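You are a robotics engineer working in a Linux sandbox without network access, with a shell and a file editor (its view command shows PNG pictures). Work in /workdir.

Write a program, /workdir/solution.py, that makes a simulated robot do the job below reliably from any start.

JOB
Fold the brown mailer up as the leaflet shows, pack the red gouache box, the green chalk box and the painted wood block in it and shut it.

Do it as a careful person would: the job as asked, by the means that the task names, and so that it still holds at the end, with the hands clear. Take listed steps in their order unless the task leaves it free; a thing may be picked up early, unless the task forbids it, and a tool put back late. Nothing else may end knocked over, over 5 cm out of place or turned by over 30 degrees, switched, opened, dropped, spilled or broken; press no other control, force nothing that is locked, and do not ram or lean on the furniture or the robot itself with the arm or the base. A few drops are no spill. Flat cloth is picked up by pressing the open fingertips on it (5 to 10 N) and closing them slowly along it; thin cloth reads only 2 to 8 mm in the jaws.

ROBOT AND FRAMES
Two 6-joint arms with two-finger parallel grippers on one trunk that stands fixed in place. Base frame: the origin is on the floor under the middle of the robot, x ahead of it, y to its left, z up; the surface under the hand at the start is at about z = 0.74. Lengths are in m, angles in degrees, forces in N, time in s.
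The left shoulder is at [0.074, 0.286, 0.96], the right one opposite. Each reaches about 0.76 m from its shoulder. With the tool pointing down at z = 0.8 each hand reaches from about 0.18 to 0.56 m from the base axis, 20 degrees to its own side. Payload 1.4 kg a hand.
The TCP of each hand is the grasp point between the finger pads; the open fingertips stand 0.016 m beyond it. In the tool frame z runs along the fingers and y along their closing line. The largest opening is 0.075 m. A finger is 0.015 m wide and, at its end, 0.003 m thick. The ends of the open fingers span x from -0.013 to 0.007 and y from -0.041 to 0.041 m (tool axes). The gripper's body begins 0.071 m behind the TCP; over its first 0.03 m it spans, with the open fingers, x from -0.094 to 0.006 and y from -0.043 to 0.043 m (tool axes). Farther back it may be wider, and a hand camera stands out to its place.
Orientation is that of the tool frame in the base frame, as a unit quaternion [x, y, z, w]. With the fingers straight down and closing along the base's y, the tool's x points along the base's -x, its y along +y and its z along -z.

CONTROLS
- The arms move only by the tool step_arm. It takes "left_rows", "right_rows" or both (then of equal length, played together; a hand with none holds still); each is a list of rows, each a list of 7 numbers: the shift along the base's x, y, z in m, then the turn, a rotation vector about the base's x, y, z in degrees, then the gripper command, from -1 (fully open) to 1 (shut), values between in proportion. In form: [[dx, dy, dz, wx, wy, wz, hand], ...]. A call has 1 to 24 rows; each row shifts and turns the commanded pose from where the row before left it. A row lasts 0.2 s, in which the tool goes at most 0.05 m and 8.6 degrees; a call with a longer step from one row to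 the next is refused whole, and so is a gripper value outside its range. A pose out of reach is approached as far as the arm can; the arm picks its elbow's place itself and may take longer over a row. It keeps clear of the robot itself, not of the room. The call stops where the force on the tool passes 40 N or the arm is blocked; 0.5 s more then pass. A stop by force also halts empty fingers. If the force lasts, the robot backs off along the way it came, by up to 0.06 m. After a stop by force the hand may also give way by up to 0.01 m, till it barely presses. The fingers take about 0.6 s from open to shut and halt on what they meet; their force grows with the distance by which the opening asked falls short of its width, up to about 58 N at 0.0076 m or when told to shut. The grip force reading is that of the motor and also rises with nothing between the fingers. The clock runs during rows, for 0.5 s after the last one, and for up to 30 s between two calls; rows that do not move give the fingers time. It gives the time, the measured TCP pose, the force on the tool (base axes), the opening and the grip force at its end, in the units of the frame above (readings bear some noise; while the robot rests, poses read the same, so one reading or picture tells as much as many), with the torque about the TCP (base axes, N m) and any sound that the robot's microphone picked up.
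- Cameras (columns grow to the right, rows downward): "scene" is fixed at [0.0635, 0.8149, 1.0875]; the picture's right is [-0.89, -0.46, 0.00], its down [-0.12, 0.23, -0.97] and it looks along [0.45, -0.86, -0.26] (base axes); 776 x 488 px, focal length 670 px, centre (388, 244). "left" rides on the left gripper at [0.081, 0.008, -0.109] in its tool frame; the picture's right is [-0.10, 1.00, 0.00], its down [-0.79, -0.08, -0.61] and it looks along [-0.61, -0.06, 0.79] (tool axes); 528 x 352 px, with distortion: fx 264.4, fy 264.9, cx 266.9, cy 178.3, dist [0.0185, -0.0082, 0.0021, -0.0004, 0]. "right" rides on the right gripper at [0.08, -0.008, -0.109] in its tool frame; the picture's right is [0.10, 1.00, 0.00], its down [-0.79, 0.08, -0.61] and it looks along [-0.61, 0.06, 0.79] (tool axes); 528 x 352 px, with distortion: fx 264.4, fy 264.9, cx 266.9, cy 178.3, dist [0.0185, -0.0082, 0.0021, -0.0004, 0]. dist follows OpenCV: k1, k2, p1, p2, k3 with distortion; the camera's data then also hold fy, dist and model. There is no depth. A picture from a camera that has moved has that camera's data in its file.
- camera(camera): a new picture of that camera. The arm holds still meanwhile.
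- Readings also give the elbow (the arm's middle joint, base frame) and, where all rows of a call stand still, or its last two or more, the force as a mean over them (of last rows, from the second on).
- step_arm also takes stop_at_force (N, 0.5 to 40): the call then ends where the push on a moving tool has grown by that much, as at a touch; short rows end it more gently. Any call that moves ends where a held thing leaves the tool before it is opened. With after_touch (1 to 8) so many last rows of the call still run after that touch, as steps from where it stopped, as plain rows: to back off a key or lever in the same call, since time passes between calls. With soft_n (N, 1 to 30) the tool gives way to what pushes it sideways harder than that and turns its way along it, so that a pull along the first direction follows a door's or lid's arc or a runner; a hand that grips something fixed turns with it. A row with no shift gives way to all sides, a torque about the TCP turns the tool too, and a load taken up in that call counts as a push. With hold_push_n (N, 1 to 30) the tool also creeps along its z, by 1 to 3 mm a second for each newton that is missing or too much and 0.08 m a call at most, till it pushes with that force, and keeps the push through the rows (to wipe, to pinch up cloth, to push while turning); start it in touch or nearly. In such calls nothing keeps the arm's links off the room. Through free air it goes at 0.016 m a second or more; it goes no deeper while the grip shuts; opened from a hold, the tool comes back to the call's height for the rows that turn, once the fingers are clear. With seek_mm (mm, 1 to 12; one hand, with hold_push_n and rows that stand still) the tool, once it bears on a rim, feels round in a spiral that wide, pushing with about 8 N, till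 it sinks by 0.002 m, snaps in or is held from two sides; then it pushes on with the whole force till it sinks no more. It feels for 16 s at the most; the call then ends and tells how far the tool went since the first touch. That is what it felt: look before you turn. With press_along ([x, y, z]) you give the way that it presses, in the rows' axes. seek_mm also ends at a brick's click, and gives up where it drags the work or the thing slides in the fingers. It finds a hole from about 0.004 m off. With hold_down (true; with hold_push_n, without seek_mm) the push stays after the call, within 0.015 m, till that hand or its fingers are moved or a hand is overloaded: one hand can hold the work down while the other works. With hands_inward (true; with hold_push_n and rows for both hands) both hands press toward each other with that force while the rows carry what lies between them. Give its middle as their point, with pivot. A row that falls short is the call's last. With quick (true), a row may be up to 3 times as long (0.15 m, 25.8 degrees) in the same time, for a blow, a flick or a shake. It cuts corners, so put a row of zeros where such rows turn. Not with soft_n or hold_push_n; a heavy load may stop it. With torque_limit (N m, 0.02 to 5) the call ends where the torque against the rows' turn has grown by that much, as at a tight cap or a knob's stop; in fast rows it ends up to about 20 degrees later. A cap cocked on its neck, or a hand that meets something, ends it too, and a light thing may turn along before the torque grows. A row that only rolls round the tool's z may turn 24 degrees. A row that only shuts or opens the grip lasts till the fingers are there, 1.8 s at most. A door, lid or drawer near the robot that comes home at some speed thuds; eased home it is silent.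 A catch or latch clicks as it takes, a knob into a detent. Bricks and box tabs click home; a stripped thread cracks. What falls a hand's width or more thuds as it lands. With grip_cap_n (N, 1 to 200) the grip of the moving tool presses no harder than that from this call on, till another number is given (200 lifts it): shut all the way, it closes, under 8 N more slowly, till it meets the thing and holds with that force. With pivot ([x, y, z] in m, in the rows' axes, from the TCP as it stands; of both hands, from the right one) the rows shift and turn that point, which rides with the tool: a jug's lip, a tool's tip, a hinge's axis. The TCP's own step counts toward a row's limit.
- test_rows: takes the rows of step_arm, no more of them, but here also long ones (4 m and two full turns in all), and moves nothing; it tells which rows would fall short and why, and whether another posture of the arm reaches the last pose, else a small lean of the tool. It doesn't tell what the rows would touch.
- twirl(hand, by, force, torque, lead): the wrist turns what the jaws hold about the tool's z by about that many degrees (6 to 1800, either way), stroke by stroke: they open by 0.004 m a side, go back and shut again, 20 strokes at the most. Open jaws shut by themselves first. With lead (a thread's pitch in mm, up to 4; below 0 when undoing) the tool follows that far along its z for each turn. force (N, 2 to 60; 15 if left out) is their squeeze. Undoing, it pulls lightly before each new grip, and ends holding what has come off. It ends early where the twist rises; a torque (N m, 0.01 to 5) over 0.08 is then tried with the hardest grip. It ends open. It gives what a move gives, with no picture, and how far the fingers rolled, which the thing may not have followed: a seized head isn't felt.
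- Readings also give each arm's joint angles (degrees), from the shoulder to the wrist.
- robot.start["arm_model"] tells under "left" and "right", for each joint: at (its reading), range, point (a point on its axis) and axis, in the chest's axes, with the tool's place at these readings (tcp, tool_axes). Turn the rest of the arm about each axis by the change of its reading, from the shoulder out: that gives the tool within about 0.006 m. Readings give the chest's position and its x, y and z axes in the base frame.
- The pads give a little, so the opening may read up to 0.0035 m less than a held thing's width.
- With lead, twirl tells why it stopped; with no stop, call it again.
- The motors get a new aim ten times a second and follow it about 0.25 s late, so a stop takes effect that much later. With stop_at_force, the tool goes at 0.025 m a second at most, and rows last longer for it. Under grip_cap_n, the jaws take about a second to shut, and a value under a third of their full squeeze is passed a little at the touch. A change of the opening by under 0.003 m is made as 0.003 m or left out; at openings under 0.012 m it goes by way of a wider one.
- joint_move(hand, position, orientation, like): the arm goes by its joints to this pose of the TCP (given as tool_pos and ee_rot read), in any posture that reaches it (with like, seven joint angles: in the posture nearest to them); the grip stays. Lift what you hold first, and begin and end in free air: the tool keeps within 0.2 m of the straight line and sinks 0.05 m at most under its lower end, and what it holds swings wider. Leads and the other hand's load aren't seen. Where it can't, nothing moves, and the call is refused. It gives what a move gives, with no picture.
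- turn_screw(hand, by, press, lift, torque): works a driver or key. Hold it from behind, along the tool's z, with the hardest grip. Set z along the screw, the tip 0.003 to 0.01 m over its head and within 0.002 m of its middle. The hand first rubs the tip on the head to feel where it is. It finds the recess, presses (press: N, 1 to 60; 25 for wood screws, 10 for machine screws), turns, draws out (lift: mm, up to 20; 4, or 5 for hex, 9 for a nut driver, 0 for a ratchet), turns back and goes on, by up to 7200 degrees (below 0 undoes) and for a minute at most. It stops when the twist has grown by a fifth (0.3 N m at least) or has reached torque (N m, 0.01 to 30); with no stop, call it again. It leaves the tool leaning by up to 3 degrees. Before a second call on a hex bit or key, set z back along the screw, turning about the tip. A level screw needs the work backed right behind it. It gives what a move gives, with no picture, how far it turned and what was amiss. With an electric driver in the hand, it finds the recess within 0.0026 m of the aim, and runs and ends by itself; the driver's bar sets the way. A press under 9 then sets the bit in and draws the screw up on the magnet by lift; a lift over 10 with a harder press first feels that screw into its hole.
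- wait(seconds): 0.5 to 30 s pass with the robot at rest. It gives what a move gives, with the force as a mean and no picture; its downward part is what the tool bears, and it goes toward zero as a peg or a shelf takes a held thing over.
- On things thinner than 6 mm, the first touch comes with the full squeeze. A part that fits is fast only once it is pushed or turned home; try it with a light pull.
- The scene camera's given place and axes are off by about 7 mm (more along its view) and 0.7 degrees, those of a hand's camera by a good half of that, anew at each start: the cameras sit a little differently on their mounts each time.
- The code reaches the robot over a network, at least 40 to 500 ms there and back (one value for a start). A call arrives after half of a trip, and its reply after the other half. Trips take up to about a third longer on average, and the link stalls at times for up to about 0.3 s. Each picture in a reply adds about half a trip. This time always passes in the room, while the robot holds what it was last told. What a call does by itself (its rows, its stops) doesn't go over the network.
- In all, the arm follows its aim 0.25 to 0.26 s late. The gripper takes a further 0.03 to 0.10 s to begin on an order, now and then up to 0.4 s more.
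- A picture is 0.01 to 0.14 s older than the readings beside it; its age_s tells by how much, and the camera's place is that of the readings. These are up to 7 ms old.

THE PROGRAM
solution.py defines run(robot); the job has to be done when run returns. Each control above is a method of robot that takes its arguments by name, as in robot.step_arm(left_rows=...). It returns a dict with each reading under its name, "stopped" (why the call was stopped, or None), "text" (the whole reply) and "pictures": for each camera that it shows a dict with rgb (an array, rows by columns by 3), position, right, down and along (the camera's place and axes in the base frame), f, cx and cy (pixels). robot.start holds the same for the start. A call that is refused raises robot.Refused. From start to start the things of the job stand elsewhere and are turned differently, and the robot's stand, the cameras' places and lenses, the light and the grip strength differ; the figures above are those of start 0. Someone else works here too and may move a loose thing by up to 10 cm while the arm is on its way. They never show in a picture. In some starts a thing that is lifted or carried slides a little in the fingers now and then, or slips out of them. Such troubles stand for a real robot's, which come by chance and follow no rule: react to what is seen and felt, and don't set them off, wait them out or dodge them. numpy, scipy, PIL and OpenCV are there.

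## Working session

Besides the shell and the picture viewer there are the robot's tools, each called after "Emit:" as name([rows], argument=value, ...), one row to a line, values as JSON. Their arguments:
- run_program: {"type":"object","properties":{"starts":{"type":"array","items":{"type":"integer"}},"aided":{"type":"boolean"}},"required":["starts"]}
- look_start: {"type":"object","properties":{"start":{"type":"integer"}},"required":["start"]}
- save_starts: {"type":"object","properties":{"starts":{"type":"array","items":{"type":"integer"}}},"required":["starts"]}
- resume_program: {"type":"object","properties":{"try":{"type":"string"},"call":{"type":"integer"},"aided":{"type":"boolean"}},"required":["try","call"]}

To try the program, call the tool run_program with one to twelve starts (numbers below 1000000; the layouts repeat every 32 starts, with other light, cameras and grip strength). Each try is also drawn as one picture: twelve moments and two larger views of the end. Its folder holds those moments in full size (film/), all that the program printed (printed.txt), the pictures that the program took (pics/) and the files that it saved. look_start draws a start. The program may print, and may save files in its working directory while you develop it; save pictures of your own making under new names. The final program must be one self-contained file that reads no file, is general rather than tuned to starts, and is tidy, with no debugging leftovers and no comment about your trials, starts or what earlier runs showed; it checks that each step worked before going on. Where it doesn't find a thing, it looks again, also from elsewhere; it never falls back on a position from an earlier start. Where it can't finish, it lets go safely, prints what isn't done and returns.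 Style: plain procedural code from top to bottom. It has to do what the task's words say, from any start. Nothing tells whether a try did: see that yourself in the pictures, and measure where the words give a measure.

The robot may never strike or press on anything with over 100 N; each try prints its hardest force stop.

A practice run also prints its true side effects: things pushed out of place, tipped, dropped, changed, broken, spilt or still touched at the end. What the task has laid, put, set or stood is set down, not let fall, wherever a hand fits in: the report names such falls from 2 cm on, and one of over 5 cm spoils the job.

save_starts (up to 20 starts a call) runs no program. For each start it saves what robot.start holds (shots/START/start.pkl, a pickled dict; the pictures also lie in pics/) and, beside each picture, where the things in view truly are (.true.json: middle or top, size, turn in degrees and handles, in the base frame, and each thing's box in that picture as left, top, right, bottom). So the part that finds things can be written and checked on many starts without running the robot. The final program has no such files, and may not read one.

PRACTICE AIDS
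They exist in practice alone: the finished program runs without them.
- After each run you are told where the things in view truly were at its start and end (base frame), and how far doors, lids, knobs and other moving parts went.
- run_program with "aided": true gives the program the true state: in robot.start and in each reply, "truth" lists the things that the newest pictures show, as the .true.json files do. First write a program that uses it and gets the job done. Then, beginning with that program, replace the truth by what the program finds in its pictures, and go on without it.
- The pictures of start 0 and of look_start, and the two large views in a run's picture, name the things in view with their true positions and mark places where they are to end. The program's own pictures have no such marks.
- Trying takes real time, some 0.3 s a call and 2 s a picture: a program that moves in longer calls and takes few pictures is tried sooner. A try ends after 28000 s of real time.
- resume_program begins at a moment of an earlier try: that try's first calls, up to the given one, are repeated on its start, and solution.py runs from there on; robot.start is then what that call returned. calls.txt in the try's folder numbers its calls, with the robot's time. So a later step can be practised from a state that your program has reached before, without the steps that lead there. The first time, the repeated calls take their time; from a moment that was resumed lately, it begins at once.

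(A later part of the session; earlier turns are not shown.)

```bash
cd /workdir; cat steps.py
```

```text
from vision import *


def place(hand, ahead, out, up):
    """Point given from the middle of the base panel: away from the robot, towards the hand's side, above the table."""
    x, y, yaw = state[hand].get('box', state['box'])
    return np.array([x, y, TABLE]) + rot_z(wrap(yaw, 90)) @ [ahead, hand * out, up]


def tool_axes(hand, lean, pitch=0, spin=0):
    """The body leans out to the hand's side by lean and back to the robot by pitch; spin turns the camera inwards."""
    return rot_x(-hand * lean) @ rot_y(-pitch) @ rot_z(hand * spin) @ DOWN


def key(hand, ahead, out, up, lean, pitch=0, spin=0, gap=0, finger=0, push=(0, 0, 0), contact=(0, 0, 0), **pace):
    """finger 1: the point is the tip of the outer finger, -1: of the inner one. push: ahead, out, up."""
    rot = rot_z(wrap(state[hand].get('box', state['box'])[2], 90)) @ tool_axes(hand, lean, pitch, spin)
    at = place(hand, ahead, out, up) - finger * hand * max(gap, 0) / 2 * rot[:, 1]
    return dict(at=at, rot=rot, gap=gap, push=place(hand, *push) - place(hand, 0, 0, 0), contact=contact, **pace)


def rise(hand, up=150):
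    at = state[hand]['aim']['at']
    return [dict(push=np.zeros(3), at=at + [0, 0, 6]), dict(at=[at[0], at[1], max(TABLE + up, at[2] + 6)])]


def look_with_both(x, y, out, up, lean, pitch, spin, gap=OPEN):
    move_both({hand: [dict(at=[x, y + hand * out, TABLE + up], rot=tool_axes(hand, lean, pitch, spin), gap=gap)] for hand in HANDS})
    return [take_picture(hand) for hand in HANDS]


def survey():
    """Finds the blank and calibrates both arms on its outline."""
    best = {hand: (0, None, None) for hand in HANDS}
    for view in [(340, 40, 190, 200, 0, 0, -50), (380, 40, 260, 190, 0, 0, -85), (310, 40, 150, 200, 0, 0, 0)]:
        for picture in look_with_both(*view):
            score, pose = search_blank(picture)
            if score > best[picture['hand']][0]:
                best[picture['hand']] = score, picture, pose
        if min(score for score, *_ in best.values()) > 0.5:
            break
    if min(score for score, *_ in best.values()) < 0.35:
        raise Trouble('the flat mailer was not found')
    views = [best[hand][1:] for hand in HANDS]
    pose = views[0][1]
    middle = pose[:2] + rot_z(pose[2])[:2, 1] * 60
    x, y = np.clip(middle[0], 370, 420), np.clip(middle[1], -30, 90)
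    for ahead, *view in [(-30, 120, 130, 35, 0, 0, 40), (20, 150, 130, 10, -5, -70, 0), (-40, 110, 110, 15, 15, -25, 20),
                         (10, 110, 110, 45, -10, 20, 60), (-30, 110, 60, 40, 5, -10, 0), (30, 170, 70, 5, 20, -80, 0),
                         (20, 130, 170, 20, 10, -45, 75), (-20, 190, 60, 0, 0, -20, 30), (-10, 150, 90, 15, -5, -40, 0)]:
        views += [(picture, None) for picture in look_with_both(x + ahead, y, *view)]
    wide = look_with_both(330, 40, 190, 200, 0, 0, 60)
    x, errors = calibrate(views, pose)
    state['box'] = x[:3]
    for hand in HANDS:
        arm = state[hand]
        arm['aim']['at'], arm['aim']['rot'] = true_tip(hand, arm['joints'])
    state['dev'] = views, wide, x, errors
    state['free'] = table_seen([picture for picture, _ in views] + wide) | (footprint(state['box']) > 0)


def room_ahead():
    """How far the table is free in front of the robot."""
    blocked = cv2.morphologyEx(np.uint8(~state['free']), cv2.MORPH_OPEN, np.ones((15, 15))) > 0
    x, y, _ = np.moveaxis(map_points(), -1, 0)
    return x[blocked & (x > 560) & (abs(y - 20) < 170)].min(initial=800)


def look_at_blank(guess):
    middle = guess[:2] + rot_z(guess[2])[:2, 1] * 60
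    pictures = look_with_both(np.clip(middle[0] - 50, 310, 400), np.clip(middle[1], -30, 90), 130, 190, 5, 0, -20, 0)
    pose, _, agreeing = fit_mailer(pictures, guess, {}, reaches=(30, 20, 12, 6, 3), doubt=(40, 40, 15))
    if agreeing < 150:
        pose, _, agreeing = fit_mailer(pictures, max(map(search_blank, pictures), key=lambda match: match[0])[1], {})
    if agreeing < 100:
        raise Trouble('the flat mailer was lost from sight')
    state['box'] = pose
    state['agree'] = agreeing


def on_blank(pose, points):
    return np.asarray(points) @ rot_z(pose[2])[:2, :2].T + pose[:2]


def drag_blank(poses):
    """Two fingertips press on the blank, far apart, and take it through these poses."""
    spots = np.array([(side * u, v) for side in (1, -1) for u, v in [(113, -90), (113, 90), (108, 185), (125, 0), (200, 0)]])
    tracks = np.array([on_blank(pose, spots) for pose in poses])
    apart = tracks[:, :, None] - tracks[:, None]
    cost = {hand: (np.maximum(240 - tracks[..., 0], 0) + np.maximum(np.hypot(tracks[..., 0] - 60, tracks[..., 1] - 300 * hand) - 510, 0)).max(0) for hand in HANDS}
    merit = np.minimum(apart[..., 1].min(0), 260) - 4 * (cost[1][:, None] + cost[-1])
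    chosen = dict(zip(HANDS, np.unravel_index(merit.argmax(), merit.shape)))

    print(spots[chosen[1]], spots[chosen[-1]])
    def touch(hand, i, up, force=0, pull=(0, 0), **pace):
        x, y = tracks[i, chosen[hand]]
        rot = tool_axes(hand, np.clip(22 - hand * y / 12, 0, 25), np.clip((x - 330) / 8, 0, 25), np.clip(x - 340, -70, 0))
        return dict(at=[x, y, TABLE + up], rot=rot, gap=0, push=[*pull, -force], **pace)

    def pulling(hand, i):
        way = tracks[i, chosen[hand]] - tracks[i - 1, chosen[hand]]
        return touch(hand, i, CARD, 5, friction[hand] * way / (np.linalg.norm(way) + 0.3) + extra[hand])

    move_both({hand: [touch(hand, 0, 70), touch(hand, 0, 25), touch(hand, 0, 12, rows=2), touch(hand, 0, CARD, step=3), touch(hand, 0, CARD, 5, rows=3)] for hand in HANDS})
    note('press', 2)
    friction, extra = {hand: 2.5 for hand in HANDS}, {hand: np.zeros(2) for hand in HANDS}
    for part in np.array_split(np.arange(1, len(poses)), 3) + [[-1, -1]]:
        move_both({hand: [pulling(hand, i) for i in part] for hand in HANDS})
        note('drag', 2)
        for hand in HANDS:
            extra[hand] = np.clip(extra[hand] + 0.12 * (state[hand]['aim']['at'] - read_tip(hand)[0])[:2], -3, 3)
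    move_both({hand: [touch(hand, -1, CARD, 3, rows=2), touch(hand, -1, 10), touch(hand, -1, 70)] for hand in HANDS})


def turn_blank():
    """Lays the blank crosswise, with the lid before one hand and the front wall before the other."""
    far = room_ahead() - 15
    state['lid_hand'] = hand = 1 if cos(state['box'][2]) > 0 else -1
    goal = np.array([np.clip(far - 245, 355, 400), 20 - 70 * hand, 90 - 90 * hand])
    corners = np.vstack(CORNERS)[:, :2]
    print('far', far, 'goal', goal)
    for _ in range(6):
        pose = state['box']
        change = np.r_[goal[:2] - pose[:2], wrap(goal[2] - pose[2])]
        if abs(change[2]) < 4 and np.hypot(*change[:2]) < 15:
            return
        change /= np.ceil(max(abs(change[2]) / 50, np.hypot(*change[:2]) / 130))
        poses = pose + np.outer(np.linspace(0, 1, 4 + int(max(abs(change[2]) / 3, np.hypot(*change[:2]) / 8))), change)
        for later in poses[1:]:
            later[0] -= max(0, on_blank(later, corners)[:, 0].max() - max(far, on_blank(pose, corners)[:, 0].max()))
        drag_blank(poses)
        look_at_blank(poses[-1])
        note('seen')
        print('   wanted', poses[-1], 'got', state['box'], state['agree'])
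    raise Trouble('the flat mailer would not turn')


def hold(hand, ahead, out, lean, pitch=0, spin=0, force=15, over=110):
    k = lambda up, **more: key(hand, ahead, out, up, lean, pitch, spin, **more)
    return [k(over), k(25), k(12, rows=2), k(CARD, step=3), k(CARD, push=(0, 0, -force), rows=3)]


def lift_edge(hand, ahead, hinge, length, pitch=0, tops=(45, 65)):
    """Presses a finger's pad against the edge of a flat flap and takes it up, so that it stays off the table."""
    edge = hinge + length
    k = lambda out, up, lean=8, **more: key(hand, ahead, out, up + 6 * sin(pitch), lean, pitch, gap=60, finger=1, **more)
    arc = lambda a, f=8, **more: k(hinge + length * cos(a), length * sin(a), 8 - min(a, 24), push=(0, -f * cos(a), -f * sin(a) / 2), **more)
    for top in tops:
        move(hand, k(edge + 16, 45), k(edge + 16, 20), k(edge + 16, 7, rows=2), k(edge + 16, 0, step=3), k(edge + 16, 0, push=(0, 0, -2)),
             k(edge, 0, push=(0, -3, -2), step=3), k(edge, 0, push=(0, -8, -4), rows=4))
        move(hand, arc(1, rows=2), arc(14, rows=4), arc(28, rows=4), *[arc(a) for a in range(32, top + 1, 4)])
        note('top', hand)
        move(hand, arc(top, 0, rows=2), k(edge + 16, 50, rows=4))
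    note('set', hand)


def settle(hand, times=2):
    """Leans harder until the fingertips have got to where they are meant to be."""
    for _ in range(times):
        aim = state[hand]['aim']
        move(hand, dict(push=aim['push'] + np.clip((aim['at'] - read_tip(hand)[0]) * [0.3, 0.3, 0.5], -4, 4), rows=2))


def on_wall(hand, angle, lean, reach=52, **more):
    """Shut fingertips on the outside of the front or back wall as it stands at this angle."""
    return key(hand, 20, 56.5 + reach * cos(angle) + 3 * sin(angle), 1.5 + reach * sin(angle) - 3 * cos(angle), lean, **more)


def overfold_wall(hand, first, lean, holder_away, angle=157):
    """Folds a wall far past upright, as it springs back by about two fifths. The holding hand makes room on the way."""
    pushing = lambda a: on_wall(hand, a, lean, push=np.interp(a, [30, 140], [0, 4]) * np.array([0, -sin(a), cos(a)]))
    move(hand, *map(pushing, np.linspace(first, 142, 12)))
    note('142', hand)
    move(-hand, *holder_away)
    move(hand, *map(pushing, np.linspace(146, angle, 6)))
    settle(hand, 1)
    note('over', hand)
    pause(9)
    note('dwelt', hand)
    move(hand, *[on_wall(hand, a, lean) for a in np.linspace(angle, 70, 9)[1:]])


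def pinch_flap(hand, ahead, hinge, pitch):
    along = lambda reach, gap, **more: key(hand, ahead, hinge + reach * cos(42), 1.5 + reach * sin(42), 48, pitch, gap=gap, **more)
    move(hand, along(105, 70), along(48, 70, step=12), along(44, 0, rows=6), dict(rows=4), grip_cap_n=25)


def back_wall(hand):
    move(hand, *hold(hand, 10, 10, 42))
    lift_edge(-hand, 25, 56.5, 68.5)
    move(hand, *rise(hand, 60), key(hand, 0, 330, 90, 10))
    move(-hand, key(-hand, 0, 130, 100, 20), *hold(-hand, -20, -165, 38, over=80))
    lift_edge(hand, 0, 235.3, 63.7)
    move(-hand, *rise(-hand, 40), *hold(-hand, 0, 25, 55, force=18, over=70))
    note('hold', -hand)
    pinch_flap(hand, 0, 235.3, 20)
    note('pinch', hand)

    def holding_tuck(back, slope, gap=0, beyond=0, pull=2):
        out, up = 56.5 + 178.8 * cos(back) + (44 + beyond) * cos(slope), 1.5 + 178.8 * sin(back) + (44 + beyond) * sin(slope)
        return key(hand, 0, out, up, 90 - slope, 20, gap=gap, push=(0, pull * cos(back), pull * sin(back)))

    move(hand, *[holding_tuck(*shape) for shape in np.linspace((0, 42), (85, 72), 17)[1:]])
    note('up', hand)
    pause(2)
    move(hand, *[holding_tuck(*shape, pull=1) for shape in np.linspace((85, 72), (45, 52), 7)[1:]],
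         dict(holding_tuck(45, 52, 40, pull=0), rows=4), holding_tuck(45, 52, 40, 45, 0))
    note('let go', hand)
    move(hand, key(hand, 10, 320, 150, 35), key(hand, 10, 300, 25, 35), key(hand, 10, 200, 15, 35), on_wall(hand, 35, 35, step=12))
    note('under', hand)
    overfold_wall(hand, 45, 40, [key(-hand, 0, 25, CARD + 3, 55, rows=3), key(-hand, 0, 120, 60, 55), key(-hand, 0, 230, 120, 45)])
    move(hand, key(hand, 10, 190, 60, 40))
    note('free', hand)
    move(-hand, key(-hand, 0, 120, 125, 60), key(-hand, 0, 20, 125, 65), key(-hand, 0, -66, 125, 65, step=12), key(-hand, 0, 60, 125, 60), key(-hand, 20, 200, 100, 20))
    note('set', -hand)


def front_wall(hand):
    move(-hand, key(-hand, 0, 190, 270, 25, 35), key(-hand, 0, 0, 275, 10, 38), key(-hand, 0, -25, 200, 0, 30), key(-hand, -20, -20, 40, 0, 30), *hold(-hand, -20, 20, 0, 30, over=30))
    note('hold', -hand)
    move(hand, key(hand, 20, 145, 25, 45), key(hand, 20, 140, 8, 45), on_wall(hand, 10, 45, 58, rows=2))
    overfold_wall(hand, 25, 48, rise(-hand, 110))
    move(hand, key(hand, 10, 130, 110, 30), key(hand, 0, 330, 150, 20))
    note('free', hand)


def turn_box(hand, x=400, y=0):
    """Takes the front wall and turns the box so that the lid is at the far side."""
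    grip = lambda up, gap, out=-58, **more: key(hand, -35, out, up, 0, 20, gap=gap, **more)
    move(hand, grip(110, 0, -20), grip(110, 70, -52), grip(42, 70, -52), grip(42, 0, -56, rows=5), dict(rows=4))
    note('grip', hand)
    first, aim = state['box'], state[hand]['aim']
    change = np.r_[[x, y] - first[:2], wrap(-90 - first[2])]
    middle = np.r_[first[:2], 0]
    move(hand, *[dict(at=middle + np.r_[t * change[:2], 0] + rot_z(t * change[2]) @ (aim['at'] - middle), rot=rot_z(t * change[2]) @ aim['rot'])
                 for t in np.linspace(0, 1, 21)[1:]])
    state['box'] = first + change
    note('turned', hand)
    move(hand, dict(gap=40, rows=4), *rise(hand, 130))
    note('free', hand)


def let_go(hand, gap=40, back=70):
    aim = state[hand]['aim']
    return [dict(gap=gap, push=np.zeros(3), rows=3), dict(at=aim['at'] - back * aim['rot'][:, 2])]


def aside(hand):
    return key(hand, -35, 200, 120, 20, 25)


def hold_base(hand):
    return [key(hand, -30, 52, 105, 10, 30, -25), *hold(hand, 3, 52, 10, 30, -25, over=60)]


def release_base(hand):
    return [key(hand, 3, 52, 10, 10, 30, -25, rows=2), key(hand, 0, 52, 60, 10, 30, -25), key(hand, -30, 60, 105, 10, 30, -25)]


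def on_ear(end, angle, wall, up, reach=38):
    """A point just outside the ear of the back wall (end 1) or of the front wall (end -1): ahead, out, up."""
    inward = reach * sin(angle) - 4 * cos(angle)
    return end * (56.5 + up * cos(wall) - inward * sin(wall)), 87.4 + reach * cos(angle) + 4 * sin(angle), 1.5 + up * sin(wall) + inward * cos(wall)


def back_ear(hand):
    def sweeping(a):
        tip = on_ear(1, a, np.interp(a, [90, 168], [86, 60]), 30, np.interp(a, [70, 120], [30, 35]))
        return key(hand, *tip, np.interp(a, [70, 130], [62, 46]), np.interp(a, [20, 120], [-13, 35]), np.interp(a, [60, 130], [0, 35]))

    move(hand, key(hand, 20, 220, 80, 50, 10), key(hand, 95, 190, 35, 62, -10), key(hand, 95, 121, 30, 62, -10, step=15))
    for part in np.split(np.linspace(0, 168, 21), 3):
        move(hand, *map(sweeping, part))
        note('sweep', hand)
    settle(hand, 1)
    pause(3)
    note('dwelt', hand)
    move(hand, *map(sweeping, (150, 130, 110, 90)), key(hand, 5, 150, 55, 50, 25, 10))
    note('free', hand)


def erect_back(hand):
    on_wing = lambda ahead, out=115, **more: key(hand, ahead, out, 112, 58, 12, **more)
    move(hand, key(hand, 40, 230, 110, 50, 10), on_wing(150, 190), on_wing(150), on_wing(60, step=10), dict(rows=3))
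    note('erect', hand)
    move(hand, on_wing(100, step=8), on_wing(100, 200), aside(hand))
    note('free', hand)


def front_ear(hand):
    def far_finger(ahead, out, up, gap, pitch=0, spin=-90, **more):
        return key(hand, ahead, out, up, 47, pitch, spin, gap, finger=1, **more)

    sweeping = lambda a: far_finger(*on_ear(-1, a, 88, 28), np.interp(a, [65, 95], [0, 64]), np.interp(a, [30, 85], [22, 0]), np.interp(a, [55, 85], [-112, -90]))
    move(hand, far_finger(0, 190, 70, 0, 0), far_finger(-65, 165, 35, 0, 5, -100), far_finger(-88, 150, 30, 0, 10, -112), far_finger(-88, 128, 28, 0, 15, -112, step=15),
         *map(sweeping, np.linspace(0, 60, 7)))
    note('sweep', hand)
    move(hand, *map(sweeping, np.linspace(70, 115, 6)))
    note('sweep', hand)
    move(hand, far_finger(-30, 60, 22, 40, rows=3), far_finger(-50, 56, 22, 10, rows=4), dict(rows=12), grip_cap_n=25)
    note('over', hand)
    move(hand, far_finger(-25, 70, 22, 50, rows=4), far_finger(-22, 100, 22, 54, rows=3), far_finger(-22, 150, 70, 54))
    note('free', hand)


def ears(hand):
    move_both({-hand: hold_base(-hand), hand: [key(hand, -20, 190, 120, 30, 20)]})
    note('hold', -hand)
    back_ear(hand)
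    front_ear(hand)
    erect_back(hand)
    move(-hand, *release_base(-hand), aside(-hand))


def at_side(hand, up, gap, **more):
    return key(hand, 9, 87.4, up, 0, 37, gap=gap, **more)


def bearing(hand, ahead, top, gap, pitch=47, force=0, drag=0, out=87.4, share=1, lean=0, **more):
    """Fingers astride a side of the box; ahead, out and top are the place of the palm's edge."""
    return key(hand, *([ahead, out, top] - tool_axes(hand, lean, pitch) @ PALM * [1, hand, 1]), lean, pitch,
               gap=gap, push=(drag, 0, -force), contact=share * PALM, **more)


def hold_astride(hand):
    k = lambda up, **more: key(hand, 0, 84, up, 3, 30, gap=50, **more)
    return [key(hand, -25, 87, 105, 3, 32, gap=50), k(65), k(25), k(12, rows=2), k(CARD, step=3), k(CARD, push=(0, 0, -15), rows=3)]


def draw_ears_down(hand):
    """Stands both walls upright: the palm drags the front ear along, then the fingers draw the back ear down."""
    move(hand, dict(push=np.zeros(3), rows=2), bearing(hand, -61, 86, 34, 42), bearing(hand, -61, 82, 28, 53), bearing(hand, -61, 73, 28, 53, step=3), bearing(hand, -61, 73, 28, 53, 3, rows=2))
    note('land', hand)
    move(hand, bearing(hand, -46, 70, 28, 53, 4, 1, step=4))
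    note('drag', hand)
    move(hand, bearing(hand, -46, 70, 0, 53, 4, rows=3), dict(rows=4), grip_cap_n=14)
    note('pinch', hand)
    move(hand, bearing(hand, -46, 69, 0, 41, 16, share=0.6, rows=6), dict(rows=2))
    note('stroke', hand)

AH = []

def grip_side(hand):
    move(hand, key(hand, -20, 87.3, 105, 0, 37, gap=40), at_side(hand, 65, 40), at_side(hand, 22, 40, step=15), at_side(hand, 22, 0, rows=3), dict(rows=4),
         at_side(hand, 22, 0, push=(0, 0, -14), rows=3), grip_cap_n=30)
    note('grip', hand)


def astride(hand, outer, inner, ahead=0, pitch=32, **more):
    """outer, inner: the tips of the two fingers at a side wall, as out and up."""
    (out, up), (across, higher) = np.add(outer, inner) / 2, np.subtract(inner, outer)
    return key(hand, ahead, out, up, np.degrees(np.arctan2(higher, -across)), pitch, gap=np.hypot(across, higher), **more)


def scoop_side(hand):
    scooping = lambda angle: key(hand, -10, 90.7 + 108 * cos(angle), 1.5 + 108 * sin(angle), 48, 15 + angle / 6, gap=np.clip(angle - 35, 0, 52), finger=-1)
    move(hand, key(hand, -10, 275, 45, 48, 15), key(hand, -10, 270, 25, 48, 15, rows=4), key(hand, -10, 250, 12, 48, 15, rows=3), dict(scooping(6), step=12),
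         *map(scooping, range(10, 86, 5)), astride(hand, (99, 58), (62, 102), rows=3))
    note('in', hand)


def iron_side(hand):
    ironing = lambda out, up, lean=72, gap=0, **more: key(hand, 0, out, up, lean, 20, gap=gap, finger=1, **more)
    move(hand, ironing(94, 70, 60, 60, rows=3), ironing(90, 80, 72, 65, rows=3), ironing(76, 88, 72, 65, rows=2))
    note('crest', hand)
    move(hand, ironing(56, 84, 72, 65, rows=3), ironing(48, 75, 72, 65, push=(0, -2, -5), rows=3))
    note('5', hand)
    move(hand, ironing(44, 70, 72, 65, push=(0, -2, -14), rows=4), dict(rows=14))
    note('14', hand)
    move(hand, ironing(50, 80, 72, 65, rows=4), ironing(110, 95, 72, 65, rows=3), ironing(190, 80, 55, 55))
    note('free', hand)


def tip_side(hand):
    move(hand, astride(hand, (99, 52), (48, 86), 5, 35, rows=3))
    note('level', hand)


def roll_side(hand):
    move(hand, astride(hand, (99, 48), (46, 62), 15, 40, rows=3), astride(hand, (98, 42), (50, 46), 26, 46, rows=3))
    note('rolled', hand)


def clicked():
    return 'click' in state['reply']['text']


def press_crest(hand):
    crest = lambda top, gap, force=0, out=87, **more: bearing(hand, -40, top, gap, 47, force, out=out, **more)
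    move(hand, astride(hand, (95, 36), (66, 36), 28, 47, rows=3), crest(82, 24, out=84, rows=3), crest(76, 24, 5, 84, rows=3), crest(75, 24, 12, 86, rows=2), grip_cap_n=50)
    move(hand, crest(75, 0, 14, 89, rows=4), dict(rows=2))
    note('shut', hand)
    for tag, cap, keys in [('soft', 4, [crest(74, 0, 14, 90, rows=3), crest(72, 0, 28, 92, rows=4), dict(rows=3)]),
                           ('lean', 4, [crest(72, 0, 28, 88, lean=-7, rows=5), dict(rows=3)]),
                           ('lean+', 4, [crest(72, 0, 28, 96, lean=5, rows=6), dict(rows=3)]),
                           ('open', 50, [crest(72, 18, 28, 92, rows=4), dict(rows=2)]),
                           ('soft', 10, [crest(73, 18, 14, 90, rows=2), crest(73, 0, 14, 90, rows=3), dict(rows=4), crest(72, 0, 28, 92, rows=4), dict(rows=2)]),
                           ('hard', 50, [crest(72, 0, 24, rows=4), dict(rows=2)]),
                           ('old', 50, [crest(72, 20, 24, 78, lean=-7, rows=6), dict(rows=2)])]:
        move(hand, *keys, grip_cap_n=cap)
        note(tag, hand)
        if clicked():
            return True


def leave_side(hand):
    move(hand, dict(push=np.zeros(3), gap=26, rows=5), key(hand, 5, 87.3, 70, 0, 40, gap=26), key(hand, -25, 87.3, 105, 0, 35, gap=26), aside(hand))
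    note('free', hand)


def lift_side(hand):
    move(hand, key(hand, -29, 220, 120, 15, 20, gap=60))
    lift_edge(hand, -29, 165, 72.5, 18, (48, 75))


def look_at_box(loose, out=150):
    x, y, _ = state['box']
    pictures = look_with_both(x - 70, y, out, 170, 10, 15, -50, 0)
    state['box'], state['folds'], state['agree'] = fit_mailer(pictures, state['box'], state['folds'], loose)
    return pictures
```

```bash
cd /workdir; cat vision.py
```

```text
import cv2
from scipy.ndimage import map_coordinates
from scipy.optimize import least_squares
from motion import *

CARD = 3.0
BACKLASH = np.array([0.15, 0.07, 0, 0.1, 0.1, 0.15])
FINGER = np.array([(6.5, 6.5, -9), (6.5, 3.0, 16), (6.5, 0.5, 16), (-5, 0.5, 16), (-19, 1.1, 4)])
MAP_CORNER, MAP_CELL, MAP_SIZE = np.array([0.0, -700]), 3.0, (300, 500)


def mirrored(half):
    return half + [(-u, v) for u, v in half[::-1]]


def mailer_panels():
    """name: parent, a point of the crease, its axis, outline. In the flat blank u runs along the front wall and v towards the lid."""
    panels = {'base': (None, (0, 0), (1, 0), mirrored([(90.7, -56.5), (90.7, 56.5)])),
              'front': ('base', (0, -56.5), (-1, 0), mirrored([(88.5, -125.2), (88.5, -56.5)])),
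              'back': ('base', (0, 56.5), (1, 0), mirrored([(88.5, 56.5), (88.5, 125.7)])),
              'lid': ('back', (0, 125.7), (1, 0), mirrored([(81, 125.7), (81, 235.3)])),
              'tuck': ('lid', (0, 235.3), (1, 0), mirrored([(77, 235.3), (77, 277), (74.5, 288), (66, 296), (55, 299)]))}
    ear = [(87.4, 60), (141, 61), (141, 107), (118, 121), (87.4, 123)]
    for side in (1, -1):
        for name, parent, crease, outline in [
                ('front ear', 'front', 87.4, [(u, -v) for u, v in ear]), ('back ear', 'back', 87.4, ear),
                ('outer', 'base', 90.7, [(90.7, -57.7), (159.8, -57.7), (159.8, 57.7), (90.7, 57.7)]),
                ('top', ('outer', side), 159.8, [(159.8, -57.7), (166.7, -53.5), (166.7, 53.5), (159.8, 57.7)]),
                ('inner', ('top', side), 166.7, [(166.7, -53.5), (235, -50.6), (235, -40), (237.5, -38), (237.5, -20), (235, -18),
                                                 (235, 18), (237.5, 20), (237.5, 38), (235, 40), (235, 50.6), (166.7, 53.5)]),
                ('wing', 'lid', 79.7, [(79.7, 128), (99.5, 132.7), (109, 138.3), (118.3, 146.2), (130.4, 159.3), (142, 175.5), (142, 208), (79.7, 230)])]:
            panels[name, side] = (parent, (side * crease, 0), (0, -side), [(side * u, v) for u, v in outline])
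    return panels


def along_edges(corners, spacing, shortest=0):
    points, directions = [], []
    for a, b in zip(corners, corners[1:]):
        length = np.linalg.norm(b - a)
        if length > shortest:
            count = max(1, int(length / spacing))
            points += [a + (b - a) * (i + 0.5) / count for i in range(count)]
            directions += [(b - a) / length] * count
    return np.array(points), np.array(directions)


def panel_edges():
    """For points along all panel edges: the panel's number, the point, the edge's direction and the way out of the panel."""
    parts = []
    for i, corners in enumerate(CORNERS):
        points, directions = along_edges(np.vstack([corners, corners[:1]]), 5, shortest=10)
        outward = np.cross(directions, [0, 0, 1])
        outward *= np.sign(((points - corners.mean(0)) * outward).sum())
        parts.append((np.full(len(points), i), points, directions, outward))
    return [np.concatenate(part) for part in zip(*parts)]


PANELS = mailer_panels()
CORNERS = [np.c_[outline, np.zeros(len(outline))] for *_, outline in PANELS.values()]
EDGES = panel_edges()


def panel_frames(pose, folds):
    """Rotations and shifts that take each panel from the flat blank to its place in the room."""
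    frames = {None: (rot_z(pose[2]), np.array([pose[0], pose[1], TABLE + CARD / 2]))}
    for name, (parent, point, axis, _) in PANELS.items():
        rot, shift = frames[parent]
        folded = rot @ turn_matrix(np.multiply([*axis, 0], folds[name])) if folds.get(name) else rot
        frames[name] = folded, shift + (rot - folded) @ [*point, 0]
    return [np.array(part[1:]) for part in zip(*frames.values())]


def placed(frames, panel, points):
    return np.einsum('nij,nj->ni', frames[0][panel], points) + frames[1][panel]


def given_camera(shot):
    return 1000 * np.array(shot['position']), turn_matrix(turn_vector(np.array([shot['right'], shot['down'], shot['along']]).T))


def start_arm(hand):
    pos, rot = read_pose(hand)
    eye, axes = given_camera(state['reply']['pictures'][HANDS[hand]])
    mount = rot.T @ (eye - pos), rot.T @ axes
    state[hand] = dict(offsets=np.zeros(6), shift=np.zeros(3), mount=mount, given_mount=mount)
    start_from_readings(hand)


def picture_from(hand, shot):
    arm = state[hand]
    eye, axes = given_camera(shot)
    rot = axes @ arm['given_mount'][1].T
    joints = inverse(hand, eye - rot @ arm['given_mount'][0], rot)[0] - BACKLASH * arm['heading']
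    rgb = cv2.GaussianBlur(shot['rgb'].astype(np.float32), (0, 0), 0.7)
    warmth = (rgb[..., 0] - rgb[..., 1]) / (rgb.sum(2) + 20)
    blueness = (rgb[..., 2] - rgb[..., 1]) / (rgb.sum(2) + 20)
    if 'table_colour' not in arm:
        lit = rgb.mean(2) > 70
        green = lit & (warmth + blueness < np.percentile((warmth + blueness)[lit], 8) + 0.04)
        arm['table_colour'] = np.median(warmth[green]), np.median(blueness[green])
    return dict(hand=hand, joints=joints, gap=read_gap(hand), rgb=rgb,
                warmth=(warmth - arm['table_colour'][0]) / 0.105, blueness=(blueness - arm['table_colour'][1]) / 0.105,
                lens=(shot['f'], shot.get('fy', shot['f']), shot['cx'], shot['cy'], *shot.get('dist', [0] * 5)))


def take_picture(hand):
    return picture_from(hand, state['robot'].camera(camera=HANDS[hand])['pictures'][HANDS[hand]])


def mounted(mount, change):
    return mount[0] + change[3:6], turn_matrix(change[:3]) @ mount[1]


def camera_of(picture, arm=None):
    arm = arm or state[picture['hand']]
    pos, rot = forward(picture['hand'], picture['joints'] + arm['offsets'])
    return pos + arm['shift'] + rot @ arm['mount'][0], rot @ arm['mount'][1], picture['lens']


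def project(camera, points):
    pos, axes, (fx, fy, cx, cy, k1, k2, p1, p2, _) = camera
    local = (points - pos) @ axes
    depth = np.maximum(local[..., 2], 1)
    x, y = local[..., 0] / depth, local[..., 1] / depth
    r = np.minimum(x * x + y * y, 2.5)
    bend = 1 + k1 * r + k2 * r * r
    x, y = x * bend + 2 * p1 * x * y + p2 * (r + 2 * x * x), y * bend + p1 * (r + 2 * y * y) + 2 * p2 * x * y
    return np.stack([fx * x + cx, fy * y + cy], -1)


def sample(image, pixels):
    return map_coordinates(image, [pixels[..., 1], pixels[..., 0]], order=1, cval=np.nan)


def across(camera, points, directions, outward):
    """Pixels of points on edges, and there the picture's unit normals to the edges."""
    pixels = project(camera, points)
    normals = (project(camera, points + directions) - pixels)[:, ::-1] * [1, -1]
    normals /= np.linalg.norm(normals, axis=1, keepdims=True) + 1e-9
    return pixels, normals * np.sign(((project(camera, points + outward) - pixels) * normals).sum(1, keepdims=True))


def profiles(image, pixels, normals, reach):
    return sample(image, pixels[:, None] + np.arange(-reach - 3, reach + 3.1, 0.5)[:, None] * normals[:, None])


def steepest(values, allowed, reach):
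    """Place and height of the steepest allowed rise in each profile."""
    rise = np.nan_to_num(values[:, 8:-4] - values[:, 4:-8])
    best = (rise * allowed).argmax(1).clip(1, rise.shape[1] - 2)
    rows = np.arange(len(best))
    a, b, c = rise[rows, best - 1], rise[rows, best], rise[rows, best + 1]
    return (best + np.clip((c - a) / (2 * (2 * b - a - c) + 1e-9), -1, 1)) / 2 - reach, b * allowed[rows, best]


def misses(camera, points, pixels, normals):
    return ((project(camera, points) - pixels) * normals).sum(1)


def find_finger_edges(picture, mount, reach):
    parts = []
    for side in (1, -1):
        points, directions = along_edges((FINGER + [0, picture['gap'] / 2, 0]) * [1, side, 1], 2.5)
        parts.append((points, directions, (points - [0, side * (picture['gap'] / 2 + 3), -15]) / 20))
    points, directions, outward = [np.vstack(part) for part in zip(*parts)]
    pixels, normals = across((*mount, picture['lens']), points, directions, outward)
    values = profiles(picture['rgb'].mean(2), pixels, normals, reach)
    shift, height = steepest(values, (values[:, :-12] < 85) & (values[:, 12:] > 1.6 * values[:, :-12]), reach)
    return points[height > 15], (pixels + shift[:, None] * normals)[height > 15], normals[height > 15]


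def silhouette(camera, frames, shape):
    mask = np.zeros(shape, np.uint8)
    for corners, rot, shift in zip(CORNERS, *frames):
        slab = np.vstack([corners + [0, 0, CARD / 2], corners - [0, 0, CARD / 2]]) @ rot.T + shift
        cv2.fillConvexPoly(mask, cv2.convexHull(np.int32(8 * project(camera, slab).clip(-3000, 3000))), 1, shift=3)
    return mask


def find_outline(picture, camera, frames, reach):
    """Where the mailer's outline really stands out against the table: panel, point on it, pixel, normal."""
    panel, points, directions, outward = EDGES
    turned = (frames[0], 0 * frames[1])
    directions, outward = placed(turned, panel, directions), placed(turned, panel, outward)
    middle = placed(frames, panel, points)
    pixels, normals = across(camera, middle, directions, outward)
    face = np.sign(((project(camera, middle + frames[0][panel, :, 2]) - pixels) * normals).sum(1))
    points = points + np.outer(face, [0, 0, CARD / 2])
    pixels = project(camera, placed(frames, panel, points))
    covered = silhouette(camera, frames, picture['warmth'].shape).astype(np.float32)
    clear = sample(covered, pixels + 2.5 * normals) + sample(covered, pixels + 5 * normals) < 0.1
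    values = -profiles(picture['warmth'], pixels[clear], normals[clear], reach)
    shift, height = steepest(values, (values[:, :-12] < -0.65) & (values[:, 12:] > -0.35), reach)
    found = np.flatnonzero(clear)[height > 0.3]
    return panel[found], points[found], pixels[found] + shift[height > 0.3, None] * normals[found], normals[found]


def map_points(up=0):
    cells = np.moveaxis(np.indices(MAP_SIZE), 0, -1) * MAP_CELL + MAP_CORNER
    return np.dstack([cells, np.full(MAP_SIZE, TABLE + up)])


def map_mask(polygons):
    mask = np.zeros(MAP_SIZE, np.uint8)
    for corners in polygons:
        cv2.fillPoly(mask, [np.int32(8 * (corners[:, :2] - MAP_CORNER)[:, ::-1] / MAP_CELL)], 1, shift=3)
    return mask


def footprint(pose, folds={}):
    return map_mask([corners @ rot.T + shift for corners, rot, shift in zip(CORNERS, *panel_frames(pose, folds))])


def search_blank(picture):
    """Best match of the flat blank in one picture: score (1 is perfect) and pose."""
    pixels = project(camera_of(picture), map_points())
    warmth, light = sample(picture['warmth'], pixels), sample(picture['rgb'].mean(2), pixels)
    seen = np.float32(1.0 * ((abs(warmth - 1) < 0.45) & (light > 55)) - ((warmth < 0.3) & (light > 55)))
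    half, middle, best = 110, np.array(MAP_SIZE) // 2, (-1, None)
    seen = np.pad(seen, half)
    for yaw in range(-180, 180, 4):
        inside = footprint([*(MAP_CORNER + middle * MAP_CELL), yaw])[middle[0] - half:middle[0] + half + 1, middle[1] - half:middle[1] + half + 1]
        inner, rim = inside - cv2.erode(inside, np.ones((17, 17))), cv2.dilate(inside, np.ones((17, 17))) - inside
        template = np.float32(inner / inner.sum() + inside / inside.sum() - 2.0 * rim / rim.sum()) / 4
        _, score, _, (j, i) = cv2.minMaxLoc(cv2.matchTemplate(seen, template, cv2.TM_CCORR))
        if score > best[0]:
            best = score, np.array([*(MAP_CORNER + MAP_CELL * np.array([i, j])), yaw])
    return best


def calibrate(views, pose):
    """Fits both arms' joint offsets and places, their cameras' mounts and the blank's pose. views: a picture and a first guess of the pose in it."""
    def arms_of(x):
        return {hand: dict(offsets=own[:6], shift=own[12:], mount=mounted(state[hand]['given_mount'], own[6:12]))
                for hand, own in zip(HANDS, np.split(x[3:], 2))}

    def residuals(x):
        frames, arms, parts = panel_frames(x[:3], {}), arms_of(x), [x[3:] / np.tile(np.repeat([3, 3.5, 0.3, 3.5, 8], 3), 2)]
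        for picture, (panel, points, *found), fingers in zip(pictures, outlines, finger_edges):
            arm = arms[picture['hand']]
            parts.append(0.3 * misses(camera_of(picture, arm), placed(frames, panel, points), *found))
            parts.append(0.5 * misses((*arm['mount'], picture['lens']), *fingers))
        for picture in pictures[-2:]:
            arm = arms[picture['hand']]
            parts.append((forward(picture['hand'], picture['joints'] + arm['offsets'])[0] + arm['shift'] - forward(picture['hand'], picture['joints'])[0]) / 8)
        return np.concatenate(parts)

    x = np.r_[pose, np.zeros(30)]
    for reach, count in [(14, 2), (9, 2), (16, None), (9, None), (5, None), (3, None)]:
        pictures, arms = [picture for picture, _ in views[:count]], arms_of(x)
        outlines = [find_outline(picture, camera_of(picture, arms[picture['hand']]), panel_frames(guess if reach == 14 else x[:3], {}), reach)
                    for picture, guess in views[:count]]
        finger_edges = [find_finger_edges(picture, arms[picture['hand']]['mount'], reach) for picture in pictures]
        x = least_squares(residuals, x, loss='soft_l1', f_scale=max(reach / 8, 0.6), ftol=1e-4, x_scale='jac').x
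    for hand, arm in arms_of(x).items():
        state[hand].update(arm)
    frames = panel_frames(x[:3], {})
    return x, [misses(camera_of(picture), placed(frames, panel, points), *found) for picture, (panel, points, *found) in zip(pictures, outlines)]


def fit_mailer(pictures, pose, folds, loose={}, reaches=(16, 9, 5, 3), doubt=(15, 15, 5)):
    """Refines the pose and the loose creases (name: doubt in degrees). Also gives the number of outline points that agree."""
    first = np.r_[pose, [folds.get(name, 0) for name in loose]]
    cameras = [camera_of(picture) for picture in pictures]
    frames_of = lambda x: panel_frames(x[:3], {**folds, **dict(zip(loose, x[3:]))})

    def residuals(x):
        frames = frames_of(x)
        errors = [0.3 * misses(camera, placed(frames, panel, points), *found) for camera, (panel, points, *found) in zip(cameras, outlines)]
        return np.concatenate([(x - first) / np.r_[doubt, list(loose.values())], *errors])

    x = first
    for reach in reaches:
        outlines = [find_outline(picture, camera, frames_of(x), reach) for picture, camera in zip(pictures, cameras)]
        fit = least_squares(residuals, x, loss='soft_l1', f_scale=max(reach / 16, 0.4), ftol=1e-4)
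        x = fit.x
    return x[:3], {**folds, **dict(zip(loose, x[3:]))}, int((abs(fit.fun[len(x):]) < 0.75).sum())


def table_seen(pictures):
    """Map of the places at which some picture shows the bare table."""
    seen = np.zeros(MAP_SIZE, bool)
    for picture in pictures:
        bare = (abs(picture['warmth']) < 0.4) & (abs(picture['blueness']) < 0.3) & (picture['rgb'].mean(2) > 45)
        seen |= sample(np.float32(bare), project(camera_of(picture), map_points())) > 0.9
    return seen
```

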